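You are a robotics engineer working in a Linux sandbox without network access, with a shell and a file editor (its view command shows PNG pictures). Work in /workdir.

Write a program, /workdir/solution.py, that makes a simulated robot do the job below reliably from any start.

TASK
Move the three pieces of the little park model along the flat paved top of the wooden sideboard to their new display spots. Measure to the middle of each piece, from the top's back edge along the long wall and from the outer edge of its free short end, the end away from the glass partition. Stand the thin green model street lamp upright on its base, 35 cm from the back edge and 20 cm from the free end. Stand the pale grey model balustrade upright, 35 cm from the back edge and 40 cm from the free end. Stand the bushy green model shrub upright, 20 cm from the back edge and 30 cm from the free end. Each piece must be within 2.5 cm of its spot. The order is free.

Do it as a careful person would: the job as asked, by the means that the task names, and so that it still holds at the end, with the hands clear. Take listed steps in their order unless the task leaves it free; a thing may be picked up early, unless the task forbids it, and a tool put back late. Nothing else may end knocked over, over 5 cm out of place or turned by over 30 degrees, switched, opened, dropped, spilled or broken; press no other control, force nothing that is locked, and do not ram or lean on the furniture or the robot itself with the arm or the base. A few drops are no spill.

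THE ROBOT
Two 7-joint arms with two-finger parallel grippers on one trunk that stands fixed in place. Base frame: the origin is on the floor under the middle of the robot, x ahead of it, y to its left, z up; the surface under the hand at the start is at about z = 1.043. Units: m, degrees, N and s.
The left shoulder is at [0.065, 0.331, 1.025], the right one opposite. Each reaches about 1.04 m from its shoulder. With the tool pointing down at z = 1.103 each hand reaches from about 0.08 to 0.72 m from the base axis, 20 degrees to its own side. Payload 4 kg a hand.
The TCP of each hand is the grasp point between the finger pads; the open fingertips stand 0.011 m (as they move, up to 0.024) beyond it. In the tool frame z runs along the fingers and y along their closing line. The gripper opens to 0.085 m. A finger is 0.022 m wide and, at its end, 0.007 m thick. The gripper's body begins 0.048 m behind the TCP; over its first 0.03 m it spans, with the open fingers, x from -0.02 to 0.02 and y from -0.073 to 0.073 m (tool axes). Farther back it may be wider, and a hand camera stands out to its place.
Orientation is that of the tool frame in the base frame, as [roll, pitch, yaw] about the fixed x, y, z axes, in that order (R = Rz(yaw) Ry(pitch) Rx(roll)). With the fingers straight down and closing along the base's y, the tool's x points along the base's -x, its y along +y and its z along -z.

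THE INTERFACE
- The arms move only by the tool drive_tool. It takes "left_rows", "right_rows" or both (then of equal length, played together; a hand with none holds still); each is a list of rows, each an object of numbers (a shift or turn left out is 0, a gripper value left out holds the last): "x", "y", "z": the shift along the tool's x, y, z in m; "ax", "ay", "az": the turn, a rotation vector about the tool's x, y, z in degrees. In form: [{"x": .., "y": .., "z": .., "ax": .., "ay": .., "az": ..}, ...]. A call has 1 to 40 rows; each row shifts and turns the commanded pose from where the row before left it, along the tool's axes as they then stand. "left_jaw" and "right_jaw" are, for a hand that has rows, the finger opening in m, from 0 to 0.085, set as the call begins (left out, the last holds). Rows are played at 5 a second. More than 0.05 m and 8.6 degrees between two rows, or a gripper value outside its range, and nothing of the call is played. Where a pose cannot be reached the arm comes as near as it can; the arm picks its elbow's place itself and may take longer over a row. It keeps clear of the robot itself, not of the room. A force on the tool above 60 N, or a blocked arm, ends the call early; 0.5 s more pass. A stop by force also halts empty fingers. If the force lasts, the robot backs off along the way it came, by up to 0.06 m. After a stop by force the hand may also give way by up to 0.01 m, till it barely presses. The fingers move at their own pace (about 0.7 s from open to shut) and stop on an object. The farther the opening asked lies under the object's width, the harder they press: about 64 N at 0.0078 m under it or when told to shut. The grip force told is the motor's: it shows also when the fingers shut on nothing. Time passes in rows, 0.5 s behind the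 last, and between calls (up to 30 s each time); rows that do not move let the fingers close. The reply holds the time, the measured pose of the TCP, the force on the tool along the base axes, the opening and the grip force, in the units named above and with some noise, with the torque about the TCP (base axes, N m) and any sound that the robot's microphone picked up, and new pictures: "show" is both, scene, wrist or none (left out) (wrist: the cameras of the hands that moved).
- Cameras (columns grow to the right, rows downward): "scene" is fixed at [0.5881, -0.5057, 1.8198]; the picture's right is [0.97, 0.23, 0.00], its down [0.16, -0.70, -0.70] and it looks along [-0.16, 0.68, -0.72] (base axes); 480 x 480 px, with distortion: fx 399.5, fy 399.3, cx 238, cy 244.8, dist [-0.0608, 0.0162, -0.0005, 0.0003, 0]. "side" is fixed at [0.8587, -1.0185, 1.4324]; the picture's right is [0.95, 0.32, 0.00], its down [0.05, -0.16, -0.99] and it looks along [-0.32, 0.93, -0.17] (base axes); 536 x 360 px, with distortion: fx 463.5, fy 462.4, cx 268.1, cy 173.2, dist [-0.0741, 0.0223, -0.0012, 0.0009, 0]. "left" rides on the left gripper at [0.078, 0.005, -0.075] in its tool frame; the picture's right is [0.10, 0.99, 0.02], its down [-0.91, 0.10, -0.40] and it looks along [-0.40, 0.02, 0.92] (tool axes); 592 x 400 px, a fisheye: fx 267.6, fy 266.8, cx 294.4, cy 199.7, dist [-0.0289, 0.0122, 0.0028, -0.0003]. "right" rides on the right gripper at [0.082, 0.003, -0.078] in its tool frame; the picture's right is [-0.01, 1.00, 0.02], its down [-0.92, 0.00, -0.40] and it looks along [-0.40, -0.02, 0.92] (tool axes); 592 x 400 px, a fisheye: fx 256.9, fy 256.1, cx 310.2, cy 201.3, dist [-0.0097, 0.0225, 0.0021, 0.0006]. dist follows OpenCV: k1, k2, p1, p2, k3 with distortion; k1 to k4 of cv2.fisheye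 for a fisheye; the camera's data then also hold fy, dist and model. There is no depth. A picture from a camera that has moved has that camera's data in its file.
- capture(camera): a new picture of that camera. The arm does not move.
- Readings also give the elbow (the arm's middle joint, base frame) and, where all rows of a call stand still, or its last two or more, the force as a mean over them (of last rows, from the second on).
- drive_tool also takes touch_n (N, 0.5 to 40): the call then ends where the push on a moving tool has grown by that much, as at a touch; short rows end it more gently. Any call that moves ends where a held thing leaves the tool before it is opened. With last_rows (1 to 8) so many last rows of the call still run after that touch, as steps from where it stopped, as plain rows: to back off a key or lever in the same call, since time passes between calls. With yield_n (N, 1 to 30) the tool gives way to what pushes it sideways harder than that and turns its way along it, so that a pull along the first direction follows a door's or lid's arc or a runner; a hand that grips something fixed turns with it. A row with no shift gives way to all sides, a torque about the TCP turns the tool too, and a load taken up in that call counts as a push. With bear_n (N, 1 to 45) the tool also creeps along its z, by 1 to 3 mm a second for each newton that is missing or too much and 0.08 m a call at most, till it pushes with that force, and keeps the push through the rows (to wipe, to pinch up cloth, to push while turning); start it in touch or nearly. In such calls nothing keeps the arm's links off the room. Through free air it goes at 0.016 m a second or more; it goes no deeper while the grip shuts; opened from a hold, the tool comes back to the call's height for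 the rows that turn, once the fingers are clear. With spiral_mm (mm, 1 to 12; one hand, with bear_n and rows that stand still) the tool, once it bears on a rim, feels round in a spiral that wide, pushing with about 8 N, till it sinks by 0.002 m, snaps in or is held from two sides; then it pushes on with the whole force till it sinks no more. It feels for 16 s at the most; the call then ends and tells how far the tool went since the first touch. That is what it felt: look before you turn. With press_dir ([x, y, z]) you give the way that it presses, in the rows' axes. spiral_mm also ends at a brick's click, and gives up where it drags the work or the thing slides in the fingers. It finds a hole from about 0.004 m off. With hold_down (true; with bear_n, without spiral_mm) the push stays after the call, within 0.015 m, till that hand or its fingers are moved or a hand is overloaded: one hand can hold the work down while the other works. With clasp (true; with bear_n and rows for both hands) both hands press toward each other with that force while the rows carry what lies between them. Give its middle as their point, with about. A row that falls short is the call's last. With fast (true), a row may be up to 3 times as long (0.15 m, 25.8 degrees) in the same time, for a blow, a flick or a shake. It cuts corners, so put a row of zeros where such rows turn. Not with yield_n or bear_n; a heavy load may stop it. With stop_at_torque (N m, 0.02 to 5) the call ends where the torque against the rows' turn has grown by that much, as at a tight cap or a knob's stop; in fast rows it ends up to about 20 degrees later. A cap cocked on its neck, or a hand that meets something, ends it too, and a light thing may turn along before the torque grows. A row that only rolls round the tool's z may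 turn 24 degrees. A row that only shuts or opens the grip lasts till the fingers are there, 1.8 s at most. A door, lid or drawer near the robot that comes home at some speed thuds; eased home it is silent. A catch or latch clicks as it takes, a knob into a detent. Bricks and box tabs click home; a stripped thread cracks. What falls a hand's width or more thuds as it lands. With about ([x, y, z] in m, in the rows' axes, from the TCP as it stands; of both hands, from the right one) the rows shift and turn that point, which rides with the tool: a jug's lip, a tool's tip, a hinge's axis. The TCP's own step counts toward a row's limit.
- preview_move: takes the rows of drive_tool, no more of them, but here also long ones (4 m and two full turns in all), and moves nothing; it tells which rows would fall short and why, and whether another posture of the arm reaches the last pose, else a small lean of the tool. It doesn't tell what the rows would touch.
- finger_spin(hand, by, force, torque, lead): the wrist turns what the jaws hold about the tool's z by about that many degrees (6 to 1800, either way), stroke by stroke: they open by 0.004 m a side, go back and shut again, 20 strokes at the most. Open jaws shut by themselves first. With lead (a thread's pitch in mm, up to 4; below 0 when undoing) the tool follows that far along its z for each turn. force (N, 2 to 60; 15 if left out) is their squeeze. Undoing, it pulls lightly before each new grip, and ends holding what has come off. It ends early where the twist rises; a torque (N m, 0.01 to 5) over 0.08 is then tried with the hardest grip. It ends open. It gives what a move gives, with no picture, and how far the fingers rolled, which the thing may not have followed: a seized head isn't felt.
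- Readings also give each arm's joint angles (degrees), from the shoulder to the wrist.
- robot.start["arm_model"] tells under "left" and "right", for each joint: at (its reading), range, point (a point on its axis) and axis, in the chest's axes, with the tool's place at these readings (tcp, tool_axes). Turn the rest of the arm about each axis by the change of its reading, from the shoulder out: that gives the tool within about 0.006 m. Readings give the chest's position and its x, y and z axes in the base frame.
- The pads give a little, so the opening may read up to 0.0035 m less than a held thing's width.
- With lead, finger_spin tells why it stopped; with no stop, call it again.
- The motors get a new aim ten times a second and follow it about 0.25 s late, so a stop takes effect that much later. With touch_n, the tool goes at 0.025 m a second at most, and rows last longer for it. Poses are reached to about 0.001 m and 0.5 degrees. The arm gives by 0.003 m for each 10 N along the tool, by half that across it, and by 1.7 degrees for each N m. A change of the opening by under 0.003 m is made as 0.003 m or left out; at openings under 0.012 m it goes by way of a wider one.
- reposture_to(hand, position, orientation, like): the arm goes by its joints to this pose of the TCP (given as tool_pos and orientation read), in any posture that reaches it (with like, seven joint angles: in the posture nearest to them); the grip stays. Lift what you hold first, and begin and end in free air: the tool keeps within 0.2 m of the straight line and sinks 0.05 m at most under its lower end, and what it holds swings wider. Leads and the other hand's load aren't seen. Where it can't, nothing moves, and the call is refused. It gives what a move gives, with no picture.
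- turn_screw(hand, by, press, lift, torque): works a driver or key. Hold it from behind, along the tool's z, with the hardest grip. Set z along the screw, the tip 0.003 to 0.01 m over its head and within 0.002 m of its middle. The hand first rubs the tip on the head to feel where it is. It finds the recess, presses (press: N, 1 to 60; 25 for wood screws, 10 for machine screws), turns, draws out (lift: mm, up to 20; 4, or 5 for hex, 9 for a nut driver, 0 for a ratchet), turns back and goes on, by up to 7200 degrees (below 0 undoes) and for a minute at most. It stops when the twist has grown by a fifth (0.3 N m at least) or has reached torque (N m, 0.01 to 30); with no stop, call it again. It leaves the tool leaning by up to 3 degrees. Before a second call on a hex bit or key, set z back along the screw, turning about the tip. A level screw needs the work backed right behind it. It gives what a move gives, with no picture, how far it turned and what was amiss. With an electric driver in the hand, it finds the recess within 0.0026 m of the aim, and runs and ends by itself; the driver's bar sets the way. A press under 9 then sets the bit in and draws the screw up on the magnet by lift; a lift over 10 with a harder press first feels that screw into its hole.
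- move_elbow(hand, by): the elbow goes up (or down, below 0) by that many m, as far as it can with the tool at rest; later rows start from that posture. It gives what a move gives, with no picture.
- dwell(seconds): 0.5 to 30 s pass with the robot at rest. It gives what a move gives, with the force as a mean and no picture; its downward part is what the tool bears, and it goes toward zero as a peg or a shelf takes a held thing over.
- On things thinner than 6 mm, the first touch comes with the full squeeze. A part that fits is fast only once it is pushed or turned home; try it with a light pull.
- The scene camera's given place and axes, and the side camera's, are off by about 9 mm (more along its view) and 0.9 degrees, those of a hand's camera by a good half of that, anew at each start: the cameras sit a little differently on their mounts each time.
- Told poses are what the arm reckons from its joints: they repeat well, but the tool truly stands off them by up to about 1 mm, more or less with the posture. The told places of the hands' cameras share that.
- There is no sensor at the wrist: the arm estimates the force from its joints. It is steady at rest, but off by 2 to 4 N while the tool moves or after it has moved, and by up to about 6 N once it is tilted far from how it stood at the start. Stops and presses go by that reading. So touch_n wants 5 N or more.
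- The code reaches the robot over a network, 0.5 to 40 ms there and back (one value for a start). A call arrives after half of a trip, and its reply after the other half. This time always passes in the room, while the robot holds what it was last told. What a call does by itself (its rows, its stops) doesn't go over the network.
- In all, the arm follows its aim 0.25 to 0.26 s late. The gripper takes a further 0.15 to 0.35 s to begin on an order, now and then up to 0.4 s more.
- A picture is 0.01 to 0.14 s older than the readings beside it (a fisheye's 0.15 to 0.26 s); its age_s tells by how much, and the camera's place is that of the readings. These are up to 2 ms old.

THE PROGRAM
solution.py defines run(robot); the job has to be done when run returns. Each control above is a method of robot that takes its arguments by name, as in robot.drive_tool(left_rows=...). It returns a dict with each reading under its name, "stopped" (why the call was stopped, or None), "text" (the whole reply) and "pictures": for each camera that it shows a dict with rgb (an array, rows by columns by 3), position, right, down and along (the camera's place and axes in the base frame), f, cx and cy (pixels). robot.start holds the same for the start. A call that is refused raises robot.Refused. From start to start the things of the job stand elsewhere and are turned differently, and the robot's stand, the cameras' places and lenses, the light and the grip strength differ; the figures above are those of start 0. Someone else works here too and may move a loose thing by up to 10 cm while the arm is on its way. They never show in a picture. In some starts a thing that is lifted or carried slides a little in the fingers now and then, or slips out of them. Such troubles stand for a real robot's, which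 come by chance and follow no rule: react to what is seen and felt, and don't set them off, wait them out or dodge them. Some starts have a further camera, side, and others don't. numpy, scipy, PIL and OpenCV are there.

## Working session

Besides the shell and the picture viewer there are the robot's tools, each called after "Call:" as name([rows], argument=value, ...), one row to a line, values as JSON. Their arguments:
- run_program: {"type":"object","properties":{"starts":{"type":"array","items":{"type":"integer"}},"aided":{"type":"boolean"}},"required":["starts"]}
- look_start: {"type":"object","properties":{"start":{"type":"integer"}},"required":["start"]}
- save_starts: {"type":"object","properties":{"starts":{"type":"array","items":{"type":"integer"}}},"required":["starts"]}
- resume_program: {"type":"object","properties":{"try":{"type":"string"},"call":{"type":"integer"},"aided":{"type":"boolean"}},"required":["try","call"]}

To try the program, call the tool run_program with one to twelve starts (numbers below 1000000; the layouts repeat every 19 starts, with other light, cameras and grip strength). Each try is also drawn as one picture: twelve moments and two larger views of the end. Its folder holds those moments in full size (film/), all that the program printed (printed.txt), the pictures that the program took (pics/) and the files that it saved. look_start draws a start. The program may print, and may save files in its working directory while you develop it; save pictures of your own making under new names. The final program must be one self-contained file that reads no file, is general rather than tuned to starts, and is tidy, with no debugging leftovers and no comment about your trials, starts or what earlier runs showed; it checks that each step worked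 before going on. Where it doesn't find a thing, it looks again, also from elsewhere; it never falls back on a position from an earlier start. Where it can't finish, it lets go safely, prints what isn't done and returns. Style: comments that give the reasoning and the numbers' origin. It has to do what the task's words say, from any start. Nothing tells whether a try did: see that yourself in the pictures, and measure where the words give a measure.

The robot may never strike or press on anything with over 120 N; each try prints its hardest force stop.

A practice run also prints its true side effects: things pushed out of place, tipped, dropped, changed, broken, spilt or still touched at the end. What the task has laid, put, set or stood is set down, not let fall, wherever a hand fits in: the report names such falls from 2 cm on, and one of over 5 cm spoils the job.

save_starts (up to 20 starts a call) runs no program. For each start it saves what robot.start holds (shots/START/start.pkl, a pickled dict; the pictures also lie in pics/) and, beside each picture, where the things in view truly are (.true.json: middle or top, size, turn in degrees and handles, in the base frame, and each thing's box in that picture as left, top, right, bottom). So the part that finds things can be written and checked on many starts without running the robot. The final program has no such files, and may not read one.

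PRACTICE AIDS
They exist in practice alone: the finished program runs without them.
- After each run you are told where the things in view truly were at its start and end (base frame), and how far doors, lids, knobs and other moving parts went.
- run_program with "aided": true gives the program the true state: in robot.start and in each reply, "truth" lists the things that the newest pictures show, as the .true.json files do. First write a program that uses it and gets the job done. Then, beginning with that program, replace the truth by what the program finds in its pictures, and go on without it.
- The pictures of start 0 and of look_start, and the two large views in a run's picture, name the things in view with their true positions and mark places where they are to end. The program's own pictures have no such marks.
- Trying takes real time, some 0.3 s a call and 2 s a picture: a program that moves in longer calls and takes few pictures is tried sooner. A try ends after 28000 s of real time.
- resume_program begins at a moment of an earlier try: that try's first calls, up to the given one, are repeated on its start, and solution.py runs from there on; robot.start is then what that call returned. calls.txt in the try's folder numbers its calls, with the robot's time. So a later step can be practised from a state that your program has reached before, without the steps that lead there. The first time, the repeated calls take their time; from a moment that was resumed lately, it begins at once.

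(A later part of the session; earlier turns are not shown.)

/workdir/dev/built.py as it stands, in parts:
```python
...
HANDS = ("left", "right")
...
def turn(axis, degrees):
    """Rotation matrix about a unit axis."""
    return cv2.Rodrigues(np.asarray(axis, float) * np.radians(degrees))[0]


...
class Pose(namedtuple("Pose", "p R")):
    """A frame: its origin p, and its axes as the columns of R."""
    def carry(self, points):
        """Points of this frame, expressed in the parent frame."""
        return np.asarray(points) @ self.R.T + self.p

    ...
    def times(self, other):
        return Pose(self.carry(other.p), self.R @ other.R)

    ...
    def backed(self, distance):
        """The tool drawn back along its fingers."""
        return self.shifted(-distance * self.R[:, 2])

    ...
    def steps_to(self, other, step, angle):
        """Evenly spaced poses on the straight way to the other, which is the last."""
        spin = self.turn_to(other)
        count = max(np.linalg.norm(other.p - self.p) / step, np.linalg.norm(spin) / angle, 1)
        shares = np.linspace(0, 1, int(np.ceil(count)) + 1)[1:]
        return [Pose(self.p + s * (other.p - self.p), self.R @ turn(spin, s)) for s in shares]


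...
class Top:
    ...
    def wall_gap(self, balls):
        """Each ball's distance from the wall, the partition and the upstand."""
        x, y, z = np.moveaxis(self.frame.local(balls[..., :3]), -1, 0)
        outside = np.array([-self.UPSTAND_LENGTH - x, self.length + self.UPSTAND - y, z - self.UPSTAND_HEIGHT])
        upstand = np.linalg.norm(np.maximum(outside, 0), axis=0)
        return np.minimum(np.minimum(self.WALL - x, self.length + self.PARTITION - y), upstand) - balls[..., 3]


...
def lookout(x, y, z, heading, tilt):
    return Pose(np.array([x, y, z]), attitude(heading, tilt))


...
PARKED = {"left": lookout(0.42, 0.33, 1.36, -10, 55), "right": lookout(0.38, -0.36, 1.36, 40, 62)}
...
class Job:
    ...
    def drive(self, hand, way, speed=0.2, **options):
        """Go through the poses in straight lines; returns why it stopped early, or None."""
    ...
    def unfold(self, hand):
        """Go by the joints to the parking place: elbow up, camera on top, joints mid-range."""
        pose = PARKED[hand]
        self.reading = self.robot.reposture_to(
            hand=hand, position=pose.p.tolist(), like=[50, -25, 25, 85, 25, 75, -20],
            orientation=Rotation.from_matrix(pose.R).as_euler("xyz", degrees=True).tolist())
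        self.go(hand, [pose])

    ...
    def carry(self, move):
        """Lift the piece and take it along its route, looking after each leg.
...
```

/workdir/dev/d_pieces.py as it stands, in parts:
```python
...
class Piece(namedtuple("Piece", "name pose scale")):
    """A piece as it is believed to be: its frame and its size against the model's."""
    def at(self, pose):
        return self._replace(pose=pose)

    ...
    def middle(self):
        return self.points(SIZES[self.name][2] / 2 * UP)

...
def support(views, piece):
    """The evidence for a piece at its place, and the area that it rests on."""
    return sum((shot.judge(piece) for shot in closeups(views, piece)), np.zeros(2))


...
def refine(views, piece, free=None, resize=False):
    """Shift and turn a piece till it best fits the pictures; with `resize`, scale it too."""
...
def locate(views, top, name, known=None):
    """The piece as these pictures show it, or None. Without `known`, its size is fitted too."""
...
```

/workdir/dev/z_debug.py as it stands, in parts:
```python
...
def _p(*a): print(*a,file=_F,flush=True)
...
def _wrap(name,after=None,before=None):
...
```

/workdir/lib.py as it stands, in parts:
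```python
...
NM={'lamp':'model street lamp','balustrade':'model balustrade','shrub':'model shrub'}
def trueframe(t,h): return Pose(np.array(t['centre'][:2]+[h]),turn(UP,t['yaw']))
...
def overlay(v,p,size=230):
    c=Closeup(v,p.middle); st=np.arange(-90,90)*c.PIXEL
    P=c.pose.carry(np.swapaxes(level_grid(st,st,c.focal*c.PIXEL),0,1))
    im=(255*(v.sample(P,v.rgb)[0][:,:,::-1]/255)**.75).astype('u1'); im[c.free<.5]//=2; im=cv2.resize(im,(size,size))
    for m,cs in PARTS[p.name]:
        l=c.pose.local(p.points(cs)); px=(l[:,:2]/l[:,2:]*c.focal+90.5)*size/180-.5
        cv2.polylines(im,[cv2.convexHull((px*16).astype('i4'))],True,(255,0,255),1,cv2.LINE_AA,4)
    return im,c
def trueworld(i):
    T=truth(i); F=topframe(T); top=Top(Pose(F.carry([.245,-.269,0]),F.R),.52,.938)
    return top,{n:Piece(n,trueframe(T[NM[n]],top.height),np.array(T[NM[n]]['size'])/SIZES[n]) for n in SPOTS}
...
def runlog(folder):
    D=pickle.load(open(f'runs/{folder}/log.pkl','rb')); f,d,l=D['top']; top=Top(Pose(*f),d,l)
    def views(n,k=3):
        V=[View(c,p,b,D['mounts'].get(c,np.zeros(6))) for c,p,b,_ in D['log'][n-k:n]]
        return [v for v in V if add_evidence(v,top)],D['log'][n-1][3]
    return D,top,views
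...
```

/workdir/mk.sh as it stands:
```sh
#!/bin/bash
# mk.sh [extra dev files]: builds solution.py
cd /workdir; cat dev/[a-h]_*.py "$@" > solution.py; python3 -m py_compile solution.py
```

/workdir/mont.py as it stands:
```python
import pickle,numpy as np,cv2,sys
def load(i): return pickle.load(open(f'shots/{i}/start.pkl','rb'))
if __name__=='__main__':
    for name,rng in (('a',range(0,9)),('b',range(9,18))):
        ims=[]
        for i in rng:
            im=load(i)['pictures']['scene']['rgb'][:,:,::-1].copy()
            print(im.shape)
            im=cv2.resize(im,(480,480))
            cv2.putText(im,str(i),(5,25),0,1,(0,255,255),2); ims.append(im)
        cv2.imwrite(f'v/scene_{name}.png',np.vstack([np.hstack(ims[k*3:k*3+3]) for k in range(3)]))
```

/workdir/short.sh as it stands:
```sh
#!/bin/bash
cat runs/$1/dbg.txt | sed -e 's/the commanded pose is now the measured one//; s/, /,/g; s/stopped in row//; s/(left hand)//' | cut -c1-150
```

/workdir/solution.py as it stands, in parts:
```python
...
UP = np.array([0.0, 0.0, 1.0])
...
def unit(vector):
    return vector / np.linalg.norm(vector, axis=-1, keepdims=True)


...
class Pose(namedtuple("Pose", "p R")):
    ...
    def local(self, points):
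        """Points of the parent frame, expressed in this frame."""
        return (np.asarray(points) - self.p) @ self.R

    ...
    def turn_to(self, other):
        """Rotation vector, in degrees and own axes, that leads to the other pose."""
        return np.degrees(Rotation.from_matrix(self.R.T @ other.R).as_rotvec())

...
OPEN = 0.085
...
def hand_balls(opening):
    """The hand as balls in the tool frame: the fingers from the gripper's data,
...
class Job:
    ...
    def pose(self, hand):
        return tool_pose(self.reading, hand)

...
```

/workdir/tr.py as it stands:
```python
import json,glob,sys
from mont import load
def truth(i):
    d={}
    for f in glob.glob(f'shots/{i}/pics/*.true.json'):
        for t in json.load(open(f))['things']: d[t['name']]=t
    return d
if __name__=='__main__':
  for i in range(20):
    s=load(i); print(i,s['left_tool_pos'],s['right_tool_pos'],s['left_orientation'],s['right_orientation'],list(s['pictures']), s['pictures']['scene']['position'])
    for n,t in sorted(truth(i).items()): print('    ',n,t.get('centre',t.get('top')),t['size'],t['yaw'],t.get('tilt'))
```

View /workdir/v/elbow.png

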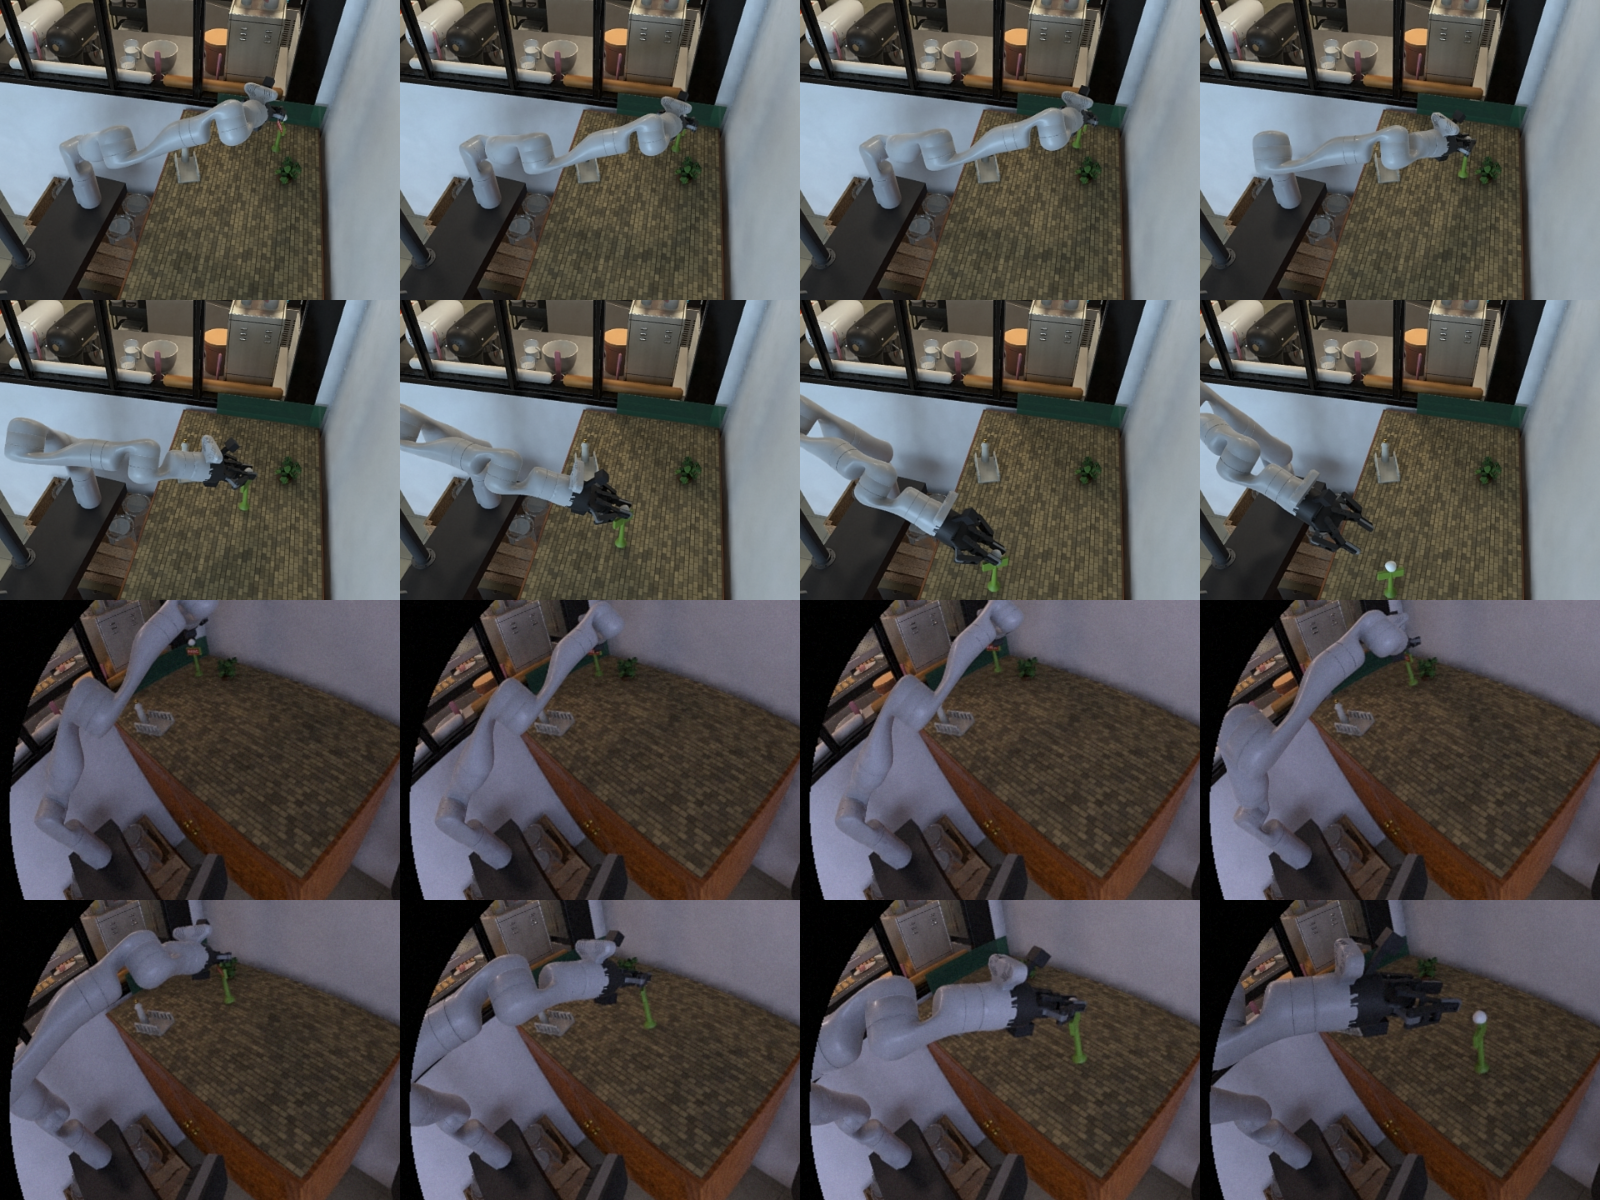

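```bash
cd /workdir && cat > t40.py <<'E'
from lib import *
import sys
n=len(hand_balls(OPEN))
for f in sorted(glob.glob('runs/01[0-4]*/log.pkl')):
    D=pickle.load(open(f,'rb')); out=[]
    for c,p,b,_ in D['log']:
        s,e,w=b[n,:3],b[n+8,:3],b[n+16,:3]; o=unit(w-s); up=unit(UP-o[2]*o); r=e-s-((e-s)@o)*o
        out.append((np.degrees(np.arctan2(r@np.cross(up,o),r@up)),(np.linalg.norm(r)*up-r)[2],e[1],e[2]))
    out=np.array(out); print(f[5:-8],out.min(0).round(2),out.max(0).round(2))
E
python3 t40.py
cat >> dev/z_debug.py <<'E'
def _reach(s,r,h,way):
    if len(way)>1 or not r: _p('  REACH',r,np.round(s.reading[h+'_joint angles']).astype(int).tolist(),s.reading[h+'_elbow'])
    if not r:
        poses=[s.pose(h)]+way
        rows=[dict(zip(("x","y","z","ax","ay","az"),np.concatenate([a.local(b.p),a.turn_to(b)]).tolist())) for a,b in zip(poses,poses[1:])]
        _p('   ',len(rows),s.robot.preview_move(**{h+"_rows":rows})["text"][:400])
_wrap('reaches',_reach)
E
cp solution.py v/solution_24of24.py; ./mk.sh dev/z_debug.py
```

```text
010_start23 [-27.66   0.     0.18   1.34] [4.835e+01 2.000e-02 4.800e-01 1.450e+00]
010_start24 [-27.21   0.     0.18   1.35] [4.896e+01 2.000e-02 4.800e-01 1.450e+00]
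010_start25 [-25.77   0.     0.18   1.29] [5.164e+01 2.000e-02 4.800e-01 1.450e+00]
010_start28 [-4.494e+01  0.000e+00  3.000e-02  1.240e+00] [47.82  0.05  0.48  1.45]
010_start31 [-30.13   0.     0.17   1.31] [4.959e+01 2.000e-02 4.800e-01 1.450e+00]
010_start33 [-25.01   0.     0.18   1.34] [4.777e+01 2.000e-02 4.800e-01 1.450e+00]
010_start34 [-24.41   0.     0.17   1.31] [4.995e+01 2.000e-02 4.800e-01 1.450e+00]
010_start48 [-36.32   0.     0.18   1.37] [6.509e+01 3.000e-02 5.300e-01 1.450e+00]
011_start20 [-27.05   0.     0.18   1.35] [5.283e+01 3.000e-02 4.800e-01 1.450e+00]
011_start21 [-28.84   0.     0.18   1.36] [4.698e+01 2.000e-02 4.800e-01 1.440e+00]
011_start22 [-26.83   0.     0.14   1.26] [5.591e+01 2.000e-02 5.100e-01 1.450e+00]
011_start26 [-25.52   0.     0.07   1.26] [98.7   0.11  0.6   1.44]
011_start27 [-31.27   0.     0.17   1.34] [5.031e+01 2.000e-02 4.800e-01 1.450e+00]
011_start30 [-24.55   0.     0.18   1.31] [5.111e+01 4.000e-02 4.800e-01 1.450e+00]
012_start32 [-25.34   0.     0.17   1.36] [4.958e+01 2.000e-02 4.800e-01 1.450e+00]
012_start35 [-27.6    0.     0.14   1.33] [5.542e+01 2.000e-02 5.100e-01 1.450e+00]
012_start36 [-49.18   0.     0.08   1.24] [5.021e+01 4.000e-02 4.800e-01 1.450e+00]
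012_start38 [-58.87   0.     0.13   1.35] [5.74e+01 4.00e-02 5.10e-01 1.45e+00]
013_start32 [-53.66   0.     0.1    1.32] [53.44  0.06  0.5   1.44]
013_start35 [-27.2    0.     0.1    1.28] [4.762e+01 2.000e-02 4.800e-01 1.450e+00]
013_start36 [-33.64   0.     0.1    1.28] [4.981e+01 2.000e-02 4.800e-01 1.450e+00]
013_start56 [-24.33   0.     0.18   1.37] [5.168e+01 2.000e-02 4.800e-01 1.440e+00]
014_start100 [-24.99   0.     0.19   1.34] [4.876e+01 2.000e-02 4.800e-01 1.450e+00]
014_start101 [-24.22   0.     0.18   1.3 ] [4.826e+01 2.000e-02 4.800e-01 1.440e+00]
014_start102 [-23.6    0.     0.19   1.35] [5.042e+01 2.000e-02 4.800e-01 1.440e+00]
014_start103 [-24.12   0.     0.19   1.32] [4.93e+01 2.00e-02 4.80e-01 1.44e+00]
014_start104 [-25.22   0.     0.08   1.27] [7.562e+01 4.000e-02 5.600e-01 1.440e+00]
014_start56 [-26.64   0.     0.18   1.18] [87.98  0.13  0.52  1.45]
```

Call:
run_program(starts=[380017], aided=true)

```text
start 380017: the program ran to its end; ended at 347 s after 324 calls; force stops 0; side effects: none; picture: runs/019_start380017/film.png
truly, at the start (base frame, m): model street lamp middle [0.795, 0.588, 1.119], turned -54.0 degrees; sideboard top top [0.715, 0.006, 1.042], turned -85.0 degrees; model balustrade middle [0.46, 0.54, 1.087], turned -50.0 degrees; model shrub middle [0.807, 0.397, 1.08], turned -143.0 degrees
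truly, at the end (base frame, m): model street lamp middle [0.621, -0.082, 1.119], turned -151.0 degrees; sideboard top top [0.715, 0.006, 1.042], turned -85.0 degrees; model balustrade middle [0.604, 0.116, 1.087], turned -90.0 degrees; model shrub middle [0.761, 0.031, 1.08], turned -132.0 degrees
ingers
Planning anew: the balustrade is not where it was
Planning anew: no proper grip on the balustrade: the jaws stand at 10 mm
Planning anew: the left hand did not arrive: stopped in row 3 (left hand): the held thing left the tool; the commanded pose is now the measured one
Planning anew: the left arm can't follow the route
Planning anew: the left arm can't follow the route
Planning anew: the left arm can't follow the route
Planning anew: the left arm can't follow the route
Planning anew: the left hand did not arrive: stopped in row 3 (left hand): the arm was blocked (upper arm on something outside); the commanded pose is now the measured one
Planning anew: the left arm can't follow the route
Planning anew: the left hand did not arrive: stopped in row 12 (left hand): the arm was blocked (upper arm on something outside); the commanded pose is now the measured one
Planning anew: the left hand did not arrive: stopped in row 2 (left hand): the arm was blocked (upper arm on something outside); the commanded pose is now the measured one
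Planning anew: the left hand did not arrive: it fell short
Planning anew: the left hand did not arrive: stopped in row 2 (left hand): the arm was blocked (upper arm on something outside); the commanded pose is now the measured one
Planning anew: the left hand did not arrive: stopped in row 2 (left hand): the arm was blocked (upper arm on something outside); the commanded pose is now the measured one
Planning anew: the left hand did not arrive: stopped in row 2 (left hand): the arm was blocked (upper arm on something outside); the commanded pose is now the measured one
Planning anew: the left hand did not arrive: it fell short
Planning anew: the left hand did not arrive: stopped in row 2 (left hand): the arm was blocked (upper arm on something outside); the commanded pose is now the measured one
Planning anew: the left hand did not arrive: stopped in row 2 (left hand): the arm was blocked (upper arm on something outside); the commanded pose is now the measured one
Planning anew: the left hand did not arrive: it fell short
Stopped: the left hand did not arrive: stopped in row 2 (left hand): the arm was blocked (upper arm on something outside); the commanded pose is now the measured one
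Done: the lamp stands 35.0 cm from the back edge and 19.9 cm from the free end.
Done: the balustrade stands 34.9 cm from the back edge and 39.9 cm from the free end.
Done: the shrub stands 20.1 cm from the back edge and 30.1 cm from the free end.
```

```bash
cd /workdir && grep -v "^  \[" runs/019_start380017/dbg.txt | sed -e 's/the commanded pose is now the measured one//; s/, /,/g' | cut -c1-330 | head -120
```

```text
MOVE balustrade left z0.064 c0.2 t20  rel90 h40>-15 n2
  REACH True [-4,1,28,70,2,89,-8] [0.07,0.337,1.4449]
  TROUBLE the balustrade is not where it was
MOVE lamp left z0.137 c8.7 t55  rel-120 h4>-45 n3
  REACH True [-21,23,14,64,-39,48,42] [0.2121,0.3952,1.412]
  grip w0.026 f42.5 q [-19,31,14,63,-43,40,46]
  lowered 3.2 True [0.6,0.9,2.3]
  TROUBLE the lamp has slid in the fingers
MOVE lamp left z0.137 c8.6 t75  rel-50 h72>-50 n3
  REACH True [30,58,88,39,-5,69,-57] [0.379,0.161,1.242]
  grip w0.0253 f31.7 q [25,65,84,45,-6,57,-63]
  lowered -0.2 True [1.3,-1.7,0.5]
  TROUBLE the balustrade is not where it was
MOVE balustrade left z0.064 c0.7 t10  rel-100 h36>-25 n2
  REACH True [37,16,70,59,-14,105,-10] [0.1612,0.266,1.4279]
  TROUBLE no proper grip on the balustrade: the jaws stand at 10 mm
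MOVE balustrade left z0.064 c1.3 t40  rel70 h25>-20 n2
  REACH True [48,-31,25,99,42,81,-44] [-0.0809,0.4941,1.386]
  grip w0.0237 f51.4 q [50,-29,41,122,50,52,-54]
  lowered -0.6 True [-1.2,0.3,3.6]
MOVE shrub left z0.057 c2.5 t45  rel110 h-34>-25 n2
  REACH True [134,-46,99,38,30,80,31] [0.2781,0.535,1.3211]
  grip w0.0621 f53.0 q [135,-57,102,53,36,60,29]
  STOP stopped in row 3 (left hand): the held thing left the tool;  w0.0708 f0.1 []
  TROUBLE the left hand did not arrive: stopped in row 3 (left hand): the held thing left the tool; 
MOVE shrub left z0.057 c2.3 t35  rel-180 h34>-30 n2
  REACH False [167,-34,132,39,54,91,-46] [0.2891,0.3668,1.3761]
    10 left hand would fall short: row 8 (row 8: joint 1 at its end (1 is at the shoulder); short by 0.013 m and 2.0 degrees; another posture of the arm reaches the last pose)
  TROUBLE the left arm can't follow the route
MOVE shrub left z0.057 c3.7 t35  rel150 h4>-30 n2
  REACH False [153,-37,120,38,43,82,-12] [0.286,0.43,1.3661]
    10 left hand would fall short: row 8 (row 8: joint 1 at its end (1 is at the shoulder); short by 0.012 m and 1.0 degrees; another posture of the arm reaches the last pose)
  TROUBLE the left arm can't follow the route
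MOVE shrub left z0.057 c4.3 t35  rel-180 h34>-30 n2
  REACH False [167,-34,132,39,54,91,-46] [0.2881,0.367,1.3769]
    10 left hand would fall short: row 8 (row 8: joint 1 at its end (1 is at the shoulder); short by 0.014 m and 2.0 degrees; another posture of the arm reaches the last pose)
  TROUBLE the left arm can't follow the route
MOVE shrub left z0.057 c4.6 t45  rel110 h-36>-25 n2
  REACH True [134,-47,96,38,30,82,32] [0.2812,0.5402,1.315]
  grip w0.0621 f36.7 q [136,-58,102,51,35,62,32]
  lowered 2.7 True [-0.3,0.9,2.6]
MOVE lamp left z0.137 c10.8 t65  rel-50 h70>-20 n3
  REACH False [173,-45,139,39,94,93,-78] [0.3561,0.3511,1.323]
    14 left hand would fall short: row 12,13 (row 12: joint 1 at its end (1 is at the shoulder); short by 0.014 m and 1.0 degrees; another posture of the arm reaches the last pose)
  TROUBLE the left arm can't follow the route
MOVE lamp left z0.137 c11.0 t55  rel-120 h0>-45 n3
  REACH True [114,-51,78,63,65,61,-8] [0.198,0.6208,1.2951]
  STOP stopped in row 3 (left hand): the arm was blocked (upper arm on something outside);  w0.0547 f0.0 []
  TROUBLE the left hand did not arrive: stopped in row 3 (left hand): the arm was blocked (upper arm on something outside); 
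MOVE lamp left z0.137 c15.7 t55  rel-70 h52>-25 n3
  REACH False [156,-40,121,48,86,83,-66] [0.3122,0.424,1.3491]
    14 left hand would fall short: row 13 (row 13: joint 1 at its end (1 is at the shoulder); short by 0.012 m and 1.0 degrees; another posture of the arm reaches the last pose)
  TROUBLE the left arm can't follow the route
MOVE lamp left z0.137 c18.4 t55  rel-80 h42>-50 n3
  REACH True [144,-36,114,60,81,73,-62] [0.2659,0.4621,1.3669]
  grip w0.0253 f32.3 q [144,-44,117,60,86,66,-65]
  lowered -0.3 True [0.2,0.8,3.1]
  STOP stopped in row 12 (left hand): the arm was blocked (upper arm on something outside);  w0.0849 f0.0 []
  STOP stopped in row 2 (left hand): the arm was blocked (upper arm on something outside);  w0.0849 f0.2 []
  STOP stopped in row 2 (left hand): the arm was blocked (upper arm on something outside);  w0.0849 f0.0 []
  STOP stopped in row 2 (left hand): the arm was blocked (upper arm on something outside);  w0.0849 f0.1 []
  STOP stopped in row 2 (left hand): the arm was blocked (upper arm on something outside);  w0.0849 f0.1 []
  STOP stopped in row 2 (left hand): the arm was blocked (upper arm on something outside);  w0.0849 f0.0 []
  STOP stopped in row 2 (left hand): the arm was blocked (upper arm on something outside);  w0.0849 f0.1 []
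  STOP stopped in row 2 (left hand): the arm was blocked (upper arm on something outside);  w0.0849 f0.1 []
FINAL [('lamp',1,0),('balu',1,0),('shru',2,0)]
```

View /workdir/runs/019_start380017/film.png

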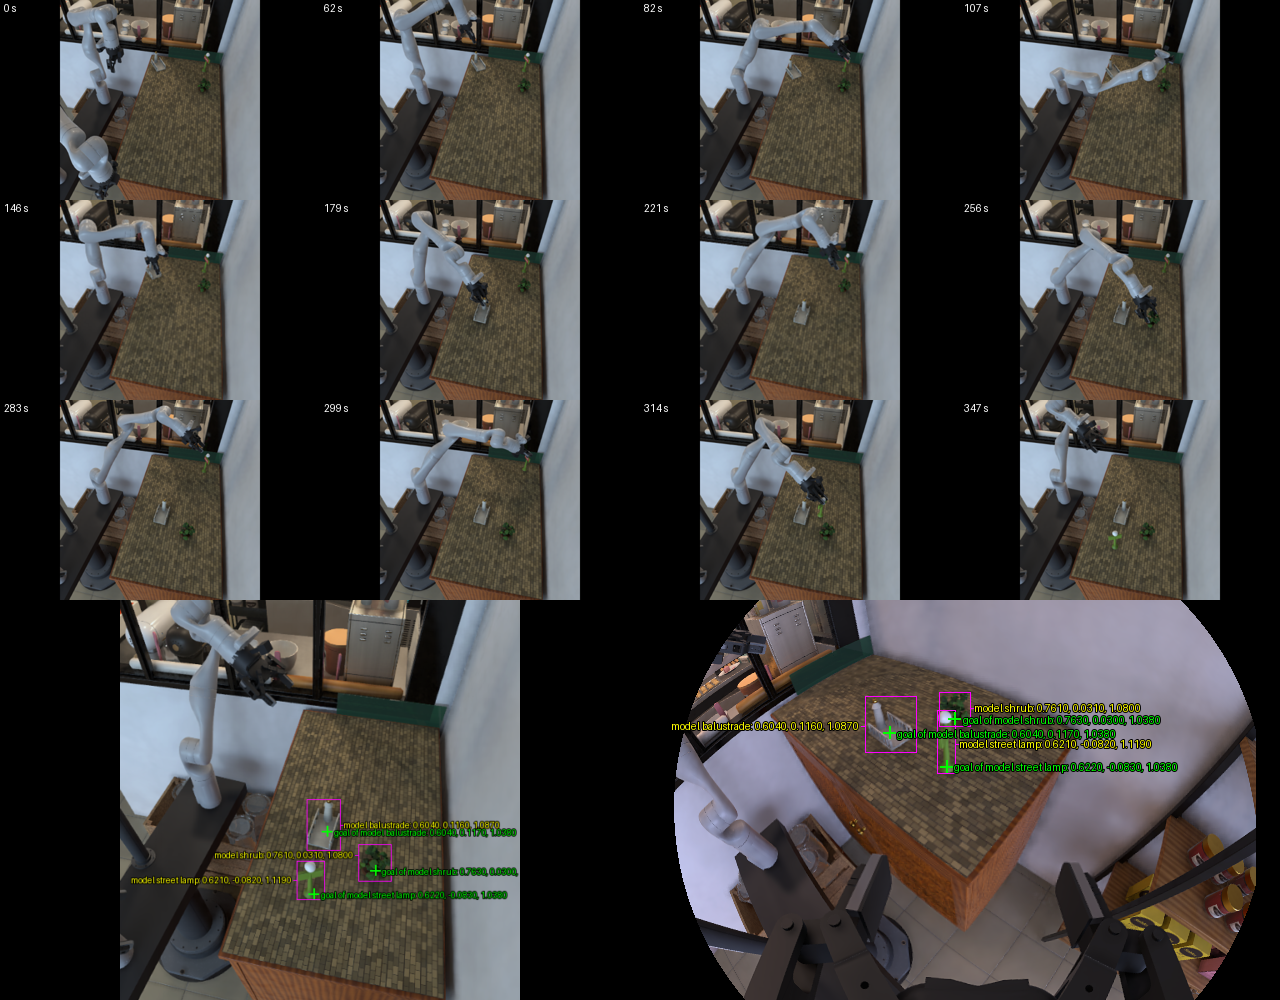

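```bash
cd /workdir && ./short.sh 019_start380017 | head -52; python3 - <<'E'
from lib import *
for i in (0,17):
    s=load(i)
    for h in HANDS:
        m=s['arm_model'][h]; print(i,h,s[h+'_joint angles'],s[h+'_elbow'])
        if i==0:
            for k in m: print('  ',k,m[k])
print([ (load(i)['left_joint angles'][:3],load(i)['left_elbow'][1]) for i in range(19)])
for i in range(19):
    top,W=trueworld(i); print(i,[round(float(top.wall_gap(np.array([x,0,1.4,0]))),2) for x in (-.2,0,.2)],end='; ')
E
```

```text
  [8] t40 lamp e[-1,-1,0] y178 l0/0 q0.69 | balu e[-2,1,0] y0 l0/0 q0.83 | shru e[-2,1,0] y-1 l0/0 q0.73
MOVE balustrade left z0.064 c0.2 t20  rel90 h40>-15 n2
  REACH True [-4,1,28,70,2,89,-8] [0.07,0.337,1.4449]
  [11] t62 balu e[-1,-1,0] y0 l0/0 q0.82
  [14] t64 balu e[1,31,-1] y0 l0/0 q0.71
  [17] t68 balu e[-1,-2,0] y-0 l0/0 q0.75
  TROUBLE the balustrade is not where it was
MOVE lamp left z0.137 c8.7 t55  rel-120 h4>-45 n3
  REACH True [-21,23,14,64,-39,48,42] [0.2121,0.3952,1.412]
  [20] t76 lamp e[-1,0,0] y-180 l0/0 q0.68
  [23] t77 lamp e[-1,-1,0] y-178 l0/0 q0.73
  [26] t82 lamp e[-2,0,0] y180 l0/0 q0.52
  grip w0.026 f42.5 q [-19,31,14,63,-43,40,46]
  [29] hand  e[-2,-5,2] y179 l0/3 low3 w0.0248 f34.1
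  lowered 3.2 True [0.6,0.9,2.3]
  [32] t93 lamp e[-1,0,0] y-178 l0/0 q0.68
  TROUBLE the lamp has slid in the fingers
MOVE lamp left z0.137 c8.6 t75  rel-50 h72>-50 n3
  REACH True [30,58,88,39,-5,69,-57] [0.379,0.161,1.242]
  [35] t99 lamp e[0,0,0] y179 l0/0 q0.80
  [38] t101 lamp e[0,-1,0] y178 l0/0 q0.77 | balu LOST
  [41] t107 lamp e[0,0,0] y178 l0/0 q0.51 | balu LOST
  grip w0.0253 f31.7 q [25,65,84,45,-6,57,-63]
  [44] t112 balu e[317,222,-10] y-113 l90/0 q0.59
  [44] hand UNSEEN e[0,-1,1] y178 l0/0 low18 w0.0253 f32.0
  lowered -0.2 True [1.3,-1.7,0.5]
  [47] t123 lamp e[0,1,0] y-180 l0/0 q0.80 | balu e[-1,-1,0] y-179 l0/0 q0.89
  TROUBLE the balustrade is not where it was
MOVE balustrade left z0.064 c0.7 t10  rel-100 h36>-25 n2
  REACH True [37,16,70,59,-14,105,-10] [0.1612,0.266,1.4279]
  [50] t131 balu e[-2,-1,0] y-179 l0/0 q0.68
  [53] t133 balu e[-2,-1,0] y-179 l0/0 q0.68
  [56] t138 balu e[-2,-2,0] y1 l0/0 q0.59
  [59] t150 balu e[-1,-1,0] y0 l0/0 q0.69
  TROUBLE no proper grip on the balustrade: the jaws stand at 10 mm
MOVE balustrade left z0.064 c1.3 t40  rel70 h25>-20 n2
  REACH True [48,-31,25,99,42,81,-44] [-0.0809,0.4941,1.386]
  [62] t155 balu e[-1,-1,0] y1 l0/0 q0.84
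  [65] t158 balu e[-1,-1,0] y0 l0/0 q0.83
  [68] t162 balu e[-1,-1,0] y-0 l0/0 q0.79
  grip w0.0237 f51.4 q [50,-29,41,122,50,52,-54]
  [71] hand  e[-1,0,-2] y1 l0/0 low18 w0.0237 f51.7
  [74] hand  e[-1,0,-1] y1 l1/0 low17 w0.0237 f52.1
  [77] hand  e[-1,0,-2] y1 l1/1 low16 w0.0237 f51.9
  [80] hand  e[-1,1,-1] y0 l0/0 low16 w0.0237 f52.0
  lowered -0.6 True [-1.2,0.3,3.6]
  [83] t188 balu e[0,1,0] y-0 l0/0 q0.91
MOVE shrub left z0.057 c2.5 t45  rel110 h-34>-25 n2
  REACH True [134,-46,99,38,30,80,31] [0.2781,0.535,1.3211]
  [86] t194 shru e[-2,1,0] y-0 l0/0 q0.73
  [89] t196 shru e[-2,2,0] y-1 l0/0 q0.74 | balu e[0,-1,0] y-1 l0/0 q0.59
  [92] t202 shru e[-2,1,0] y-2 l0/0 q0.72
0 left [80.9, -9.6, 62.4, 73.4, 9.1, 110.8, 164.4] [0.0591, 0.395, 1.4411]
   at [80.88, -9.62, 62.4, 73.37, 9.07, 110.81, 164.44]
   range [[-175.0, 175.0], [-126.0, 126.0], [-175.0, 175.0], [2.0, 145.0], [-175.0, 175.0], [-117.0, 117.0], [-175.0, 175.0]]
   point [[0.06, 0.33, -0.1284], [0.0653, 0.3309, 0.0], [0.066, 0.3666, 0.2074], [0.0584, 0.3953, 0.4158], [0.244, 0.3371, 0.491], [0.3393, 0.3105, 0.5287], [0.3394, 0.3101, 0.3613]]
   axis [[0.0, 0.0, -1.0], [0.9874, 0.1585, 0.0], [-0.0265, 0.165, 0.9859], [0.319, 0.9361, -0.1481], [0.9002, -0.2504, 0.3563], [0.2683, 0.9633, -0.0008], [0.0008, -0.001, -1.0]]
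   slides [False, False, False, False, False, False, False]
   tcp [0.3395, 0.31, 0.2192]
   tool_axes [[-1.0, 0.0, -0.0008], [0.0, 1.0, -0.001], [0.0008, -0.001, -1.0]]
0 right [45.0, 23.9, -0.4, 38.9, 0.1, 117.2, 134.7] [0.184, -0.2129, 1.4099]
   at [45.02, 23.86, -0.38, 38.9, 0.14, 117.19, 134.68]
   range [[-175.0, 175.0], [-126.0, 126.0], [-175.0, 175.0], [2.0, 145.0], [-175.0, 175.0], [-117.0, 117.0], [-175.0, 175.0]]
   point [[0.06, -0.33, -0.1284], [0.0638, -0.3338, 0.0], [0.1285, -0.2781, 0.1924], [0.1841, -0.2134, 0.3848], [0.3099, -0.0772, 0.4802], [0.3761, -0.0102, 0.5287], [0.376, -0.0099, 0.3612]]
   axis [[0.0, 0.0, 1.0], [-0.7073, 0.7069, 0.0], [-0.286, -0.2862, -0.9145], [-0.7116, 0.7026, 0.0027], [-0.6255, -0.6318, -0.4577], [-0.7108, 0.7034, 0.0005], [-0.0002, -0.001, 1.0]]
   slides [False, False, False, False, False, False, False]
   tcp [0.376, -0.0098, 0.2192]
   tool_axes [[-1.0, 0.0004, -0.0002], [0.0004, 1.0, 0.001], [0.0002, 0.001, -1.0]]
17 left [-62.8, -8.6, -46.0, 74.8, -6.8, 111.1, -165.3] [0.0231, 0.273, 1.44]
17 right [43.6, 21.2, 0.2, 43.2, -0.1, 115.6, 136.5] [0.174, -0.229, 1.4171]
[([80.9, -9.6, 62.4], 0.395), ([97.1, -17.9, 63.5], 0.452), ([76.7, -15.5, 53.1], 0.4369), ([78.3, -10.6, 42.6], 0.4029), ([44.7, -7.2, 18.5], 0.3701), ([83.2, -9.9, 46.6], 0.3981), ([90.7, -21.2, 55.7], 0.4769), ([-101.0, -17.8, -68.8], 0.196), ([44.8, -7.5, 18.6], 0.3712), ([28.5, 0.7, 0.8], 0.332), ([59.9, -11.7, 29.0], 0.404), ([98.7, -16.2, 51.5], 0.4399), ([-53.9, -7.8, -38.9], 0.285), ([28.3, 3.1, -1.0], 0.324), ([-42.5, 8.0, 27.5], 0.3761), ([56.3, -3.2, 28.6], 0.351), ([28.8, 1.9, 0.1], 0.3281), ([-62.8, -8.6, -46.0], 0.273), ([53.0, -10.0, 24.9], 0.39)]
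0 [0.62, 0.64, 0.66]; 1 [0.61, 0.61, 0.62]; 2 [0.66, 0.68, 0.69]; 3 [0.65, 0.62, 0.6]; 4 [0.63, 0.65, 0.66]; 5 [0.63, 0.63, 0.63]; 6 [0.65, 0.65, 0.65]; 7 [0.68, 0.67, 0.67]; 8 [0.61, 0.62, 0.63]; 9 [0.66, 0.64, 0.62]; 10 [0.65, 0.66, 0.67]; 11 [0.65, 0.64, 0.63]; 12 [0.57, 0.6, 0.62]; 13 [0.62, 0.61, 0.59]; 14 [0.69, 0.69, 0.7]; 15 [0.63, 0.61, 0.6]; 16 [0.66, 0.64, 0.62]; 17 [0.62, 0.63, 0.65]; 18 [0.65, 0.64, 0.63]; 
```

```bash
cd /workdir && cat > t41.py <<'E'
from lib import *
s=load(17); m=s['arm_model']['left']; chest=Pose(np.array(s["chest position"]), np.array(s["chest axes"]).T)
def fk(q):
    T=chest; P=[];A=[]
    for p,a,d in zip(np.array(m['point']),np.array(m['axis']),np.array(q)-m['at']):
        P.append(T.carry(p)); A.append(T.R@a); R=turn(a,d); T=T.times(Pose(p-R@p,R))
    return T.times(Pose(np.array(m['tcp']),Rotation.from_matrix(np.array(m['tool_axes']).T).as_matrix())),np.array(P),np.array(A)
def follow(q,t):
    q=np.array(q,float)
    for pose in fk(q)[0].steps_to(t,.02,4):
        for _ in range(3):
            T,P,A=fk(q); J=np.vstack([np.cross(A,T.p-P).T,A.T])
            e=np.concatenate([pose.p-T.p,np.radians(T.R@T.turn_to(pose))])
            q+=np.degrees(J.T@np.linalg.solve(J@J.T+1e-5*np.eye(6),e))
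    return q
if __name__=='__main__':
  for a,b in [([167,-34,132,39,54,91,-46],[153,-37,120,38,43,82,-12]),([173,-45,139,39,94,93,-78],[114,-51,78,63,65,61,-8]),([167,-34,132,39,54,91,-46],[134,-47,96,38,30,82,32]),([-4,1,28,70,2,89,-8],[-21,23,14,64,-39,48,42]),([-21,23,14,64,-39,48,42],[30,58,88,39,-5,69,-57]),([30,58,88,39,-5,69,-57],[37,16,70,59,-14,105,-10]),([37,16,70,59,-14,105,-10],[48,-31,25,99,42,81,-44])]:
    print(b,follow(a,fk(b)[0]).round(), fk(b)[1][3].round(3))
E
python3 t41.py
```

```text
[153, -37, 120, 38, 43, 82, -12] [153. -37. 119.  38.  44.  82. -12.] [0.288 0.43  1.364]
[114, -51, 78, 63, 65, 61, -8] [113. -46.  88.  63.  53.  55.  -3.] [0.201 0.621 1.294]
[134, -47, 96, 38, 30, 82, 32] [134. -47.  95.  38.  31.  82.  32.] [0.28  0.54  1.316]
[-21, 23, 14, 64, -39, 48, 42] [-19.  23.  17.  64. -41.  49.  43.] [0.213 0.395 1.411]
[30, 58, 88, 39, -5, 69, -57] [ 30.  56.  81.  39.   3.  69. -60.] [0.378 0.16  1.242]
[37, 16, 70, 59, -14, 105, -10] [ 37.  16.  71.  59. -14. 105. -10.] [0.163 0.264 1.428]
[48, -31, 25, 99, 42, 81, -44] [ 55. -33.  26.  99.  46.  85. -48.] [-0.079  0.493  1.387]
```

```bash
cd /workdir && cat t21.py; cat > t42.py <<'E'
from lib import *
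D,top,views=runlog('019_start380017')
ims=[]
for n in (38,44,47,50):
    V,T=views(n); t=T[NM['balustrade']]; k=Piece('balustrade',trueframe(t,top.height),D['scales']['balustrade'])
    flip=k.at(k.pose.times(Pose(np.zeros(3),turn(UP,180))))
    p=locate(V,top,'balustrade',k)
    print(n,'true',[support([v],k).round() for v in V],'flip',support(V,refine(V,flip)).round(),'found',p and (p.middle.round(3),p.lean,[support([v],p).round() for v in V]))
    ims.append(np.hstack([overlay(v,k)[0] for v in V]+[overlay(v,p or flip)[0] for v in V]))
cv2.imwrite('v/a.png',np.vstack(ims))
E
python3 t42.py
```

```text
from lib import *
import sys
def show(run,ns,name,mats):
    D,top,views=runlog(run); rows=[]
    for n in ns:
        V,T=views(n); p=Piece(name,trueframe(T[NM[name]],T[NM[name]]['foot_top_z'][0]),D['scales'][name]); ims=[]
        for v in V:
            im,c=overlay(v,p,250); t=c.judge(p); 
            e=np.maximum.reduce([c.maps[m] for m in mats])
            e=cv2.resize(np.clip(128+e*127,0,255).astype('u1'),(250,250)); cv2.putText(im,f"{v.camera} {t[0]/max(t[1],1):.2f} {t[1]:.0f}",(2,15),0,.5,(0,255,255),1)
            ims+=[im,np.dstack([e]*3)]
        while len(ims)<6: ims.append(ims[0]*0)
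        rows.append(np.hstack(ims))
    return rows
if __name__=='__main__':
  cv2.imwrite('v/t.png',np.vstack(show('008_start18',(56,59),'shrub',['leaf'])+show('008_start1',(14,17),'lamp',['lime','white','sign'])))
38 true [array([0., 0.]), array([0., 0.]), array([258., 767.])] flip [225. 793.] found None
44 true [array([0., 0.]), array([0., 0.]), array([ 35., 247.])] flip [ 2. 31.] found (array([0.765, 0.675, 1.077]), np.float64(90.0), [array([ 914., 1494.]), array([0., 0.]), array([-21.,  21.])])
47 true [array([0., 0.]), array([332., 374.]), array([0., 0.])] flip [332. 371.] found (array([0.447, 0.453, 1.087]), np.float64(0.0), [array([0., 0.]), array([332., 371.]), array([0., 0.])])
50 true [array([3038., 5412.]), array([1756., 2072.]), array([1972., 2523.])] flip [6158. 9093.] found (array([0.447, 0.452, 1.087]), np.float64(0.0), [array([3121., 5418.]), array([1755., 2093.]), array([1986., 2528.])])
```

View /workdir/v/a.png

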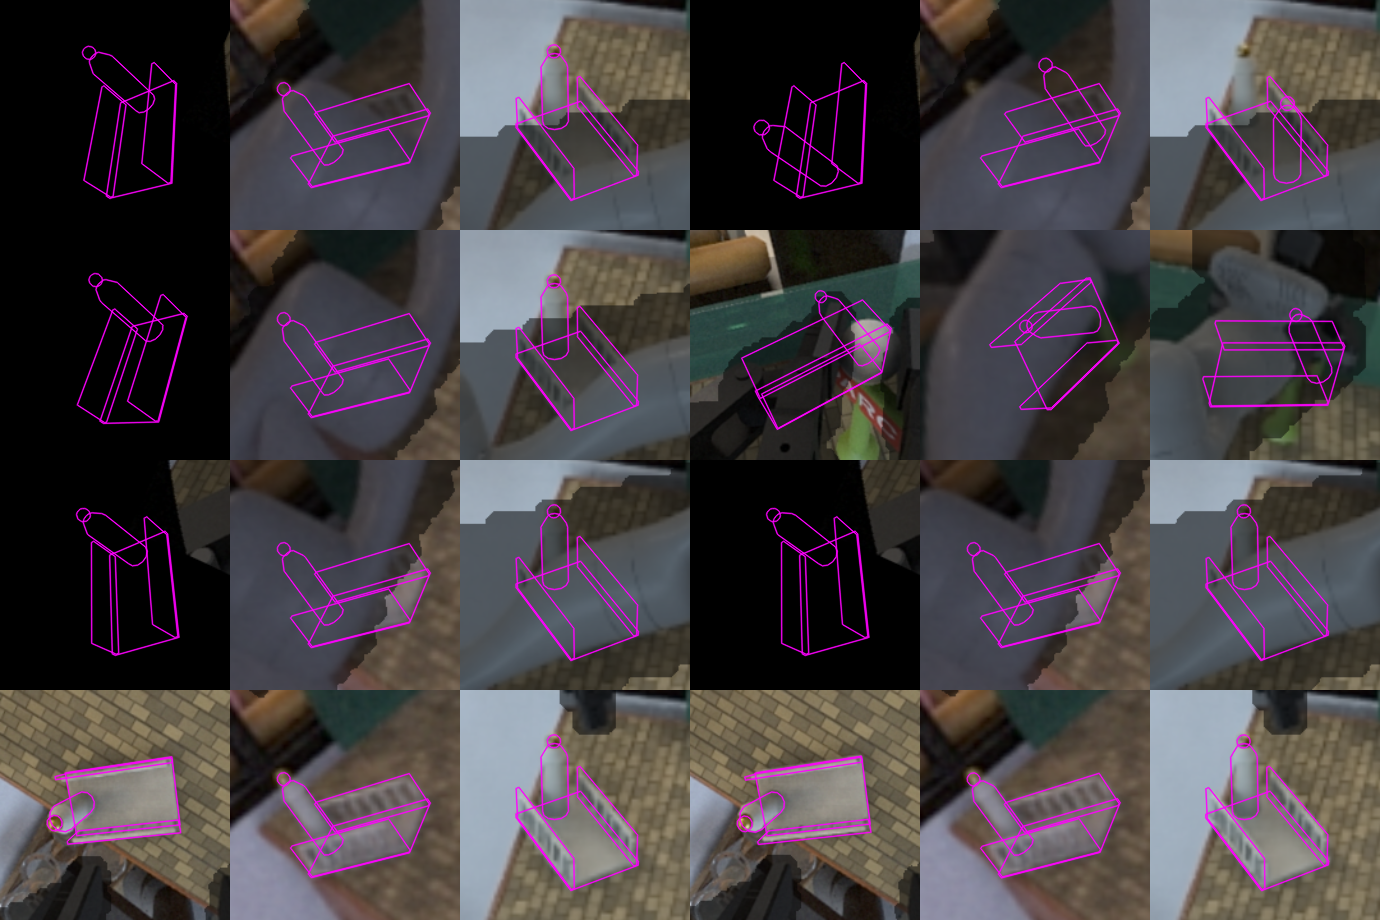

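```bash
cd /workdir && cat > dev/x_elbow.py <<'E'

def run(robot):
    J=Job(robot); h='left'; arm=J.arms[h]
    def st(tag):
        r=J.reading; s=arm.shoulder; w=J.pose(h).backed(arm.tool).p; e=np.array(r[h+'_elbow']); o=unit(w-s); up=unit(UP-o[2]*o); d=e-s-((e-s)@o)*o
        print(tag,f"t{r['t']:.1f}",np.round(r[h+'_joint angles']).astype(int).tolist(),e.round(3),f"sw{np.degrees(np.arctan2(d@np.cross(up,o),d@up)):.0f}",J.pose(h).p.round(4))
    def up(by):
        try:
            J.reading=robot.move_elbow(hand=h,by=by); st('  up'); open('e.txt','a').write(J.reading['text'][:300]+'\n'+str(J.reading['stopped'])+'\n\n')
        except robot.Refused as e: print('  refused',e)
    J.unfold('right'); J.unfold('left'); st('park'); up(.3)
    for p in [lookout(.58,.22,1.31,45,45),lookout(.60,.38,1.31,5,30),lookout(.58,.05,1.30,-35,45),lookout(.75,.42,1.31,70,75),lookout(.52,-.02,1.30,-50,75),lookout(.55,.12,1.27,-20,40),lookout(.75,.40,1.28,-34,45),PARKED[h]]:
        J.drive(h,[p]); st('at'); up(.3)
    up(.003)
E
./mk.sh dev/x_elbow.py
```

```text
(no output)
```

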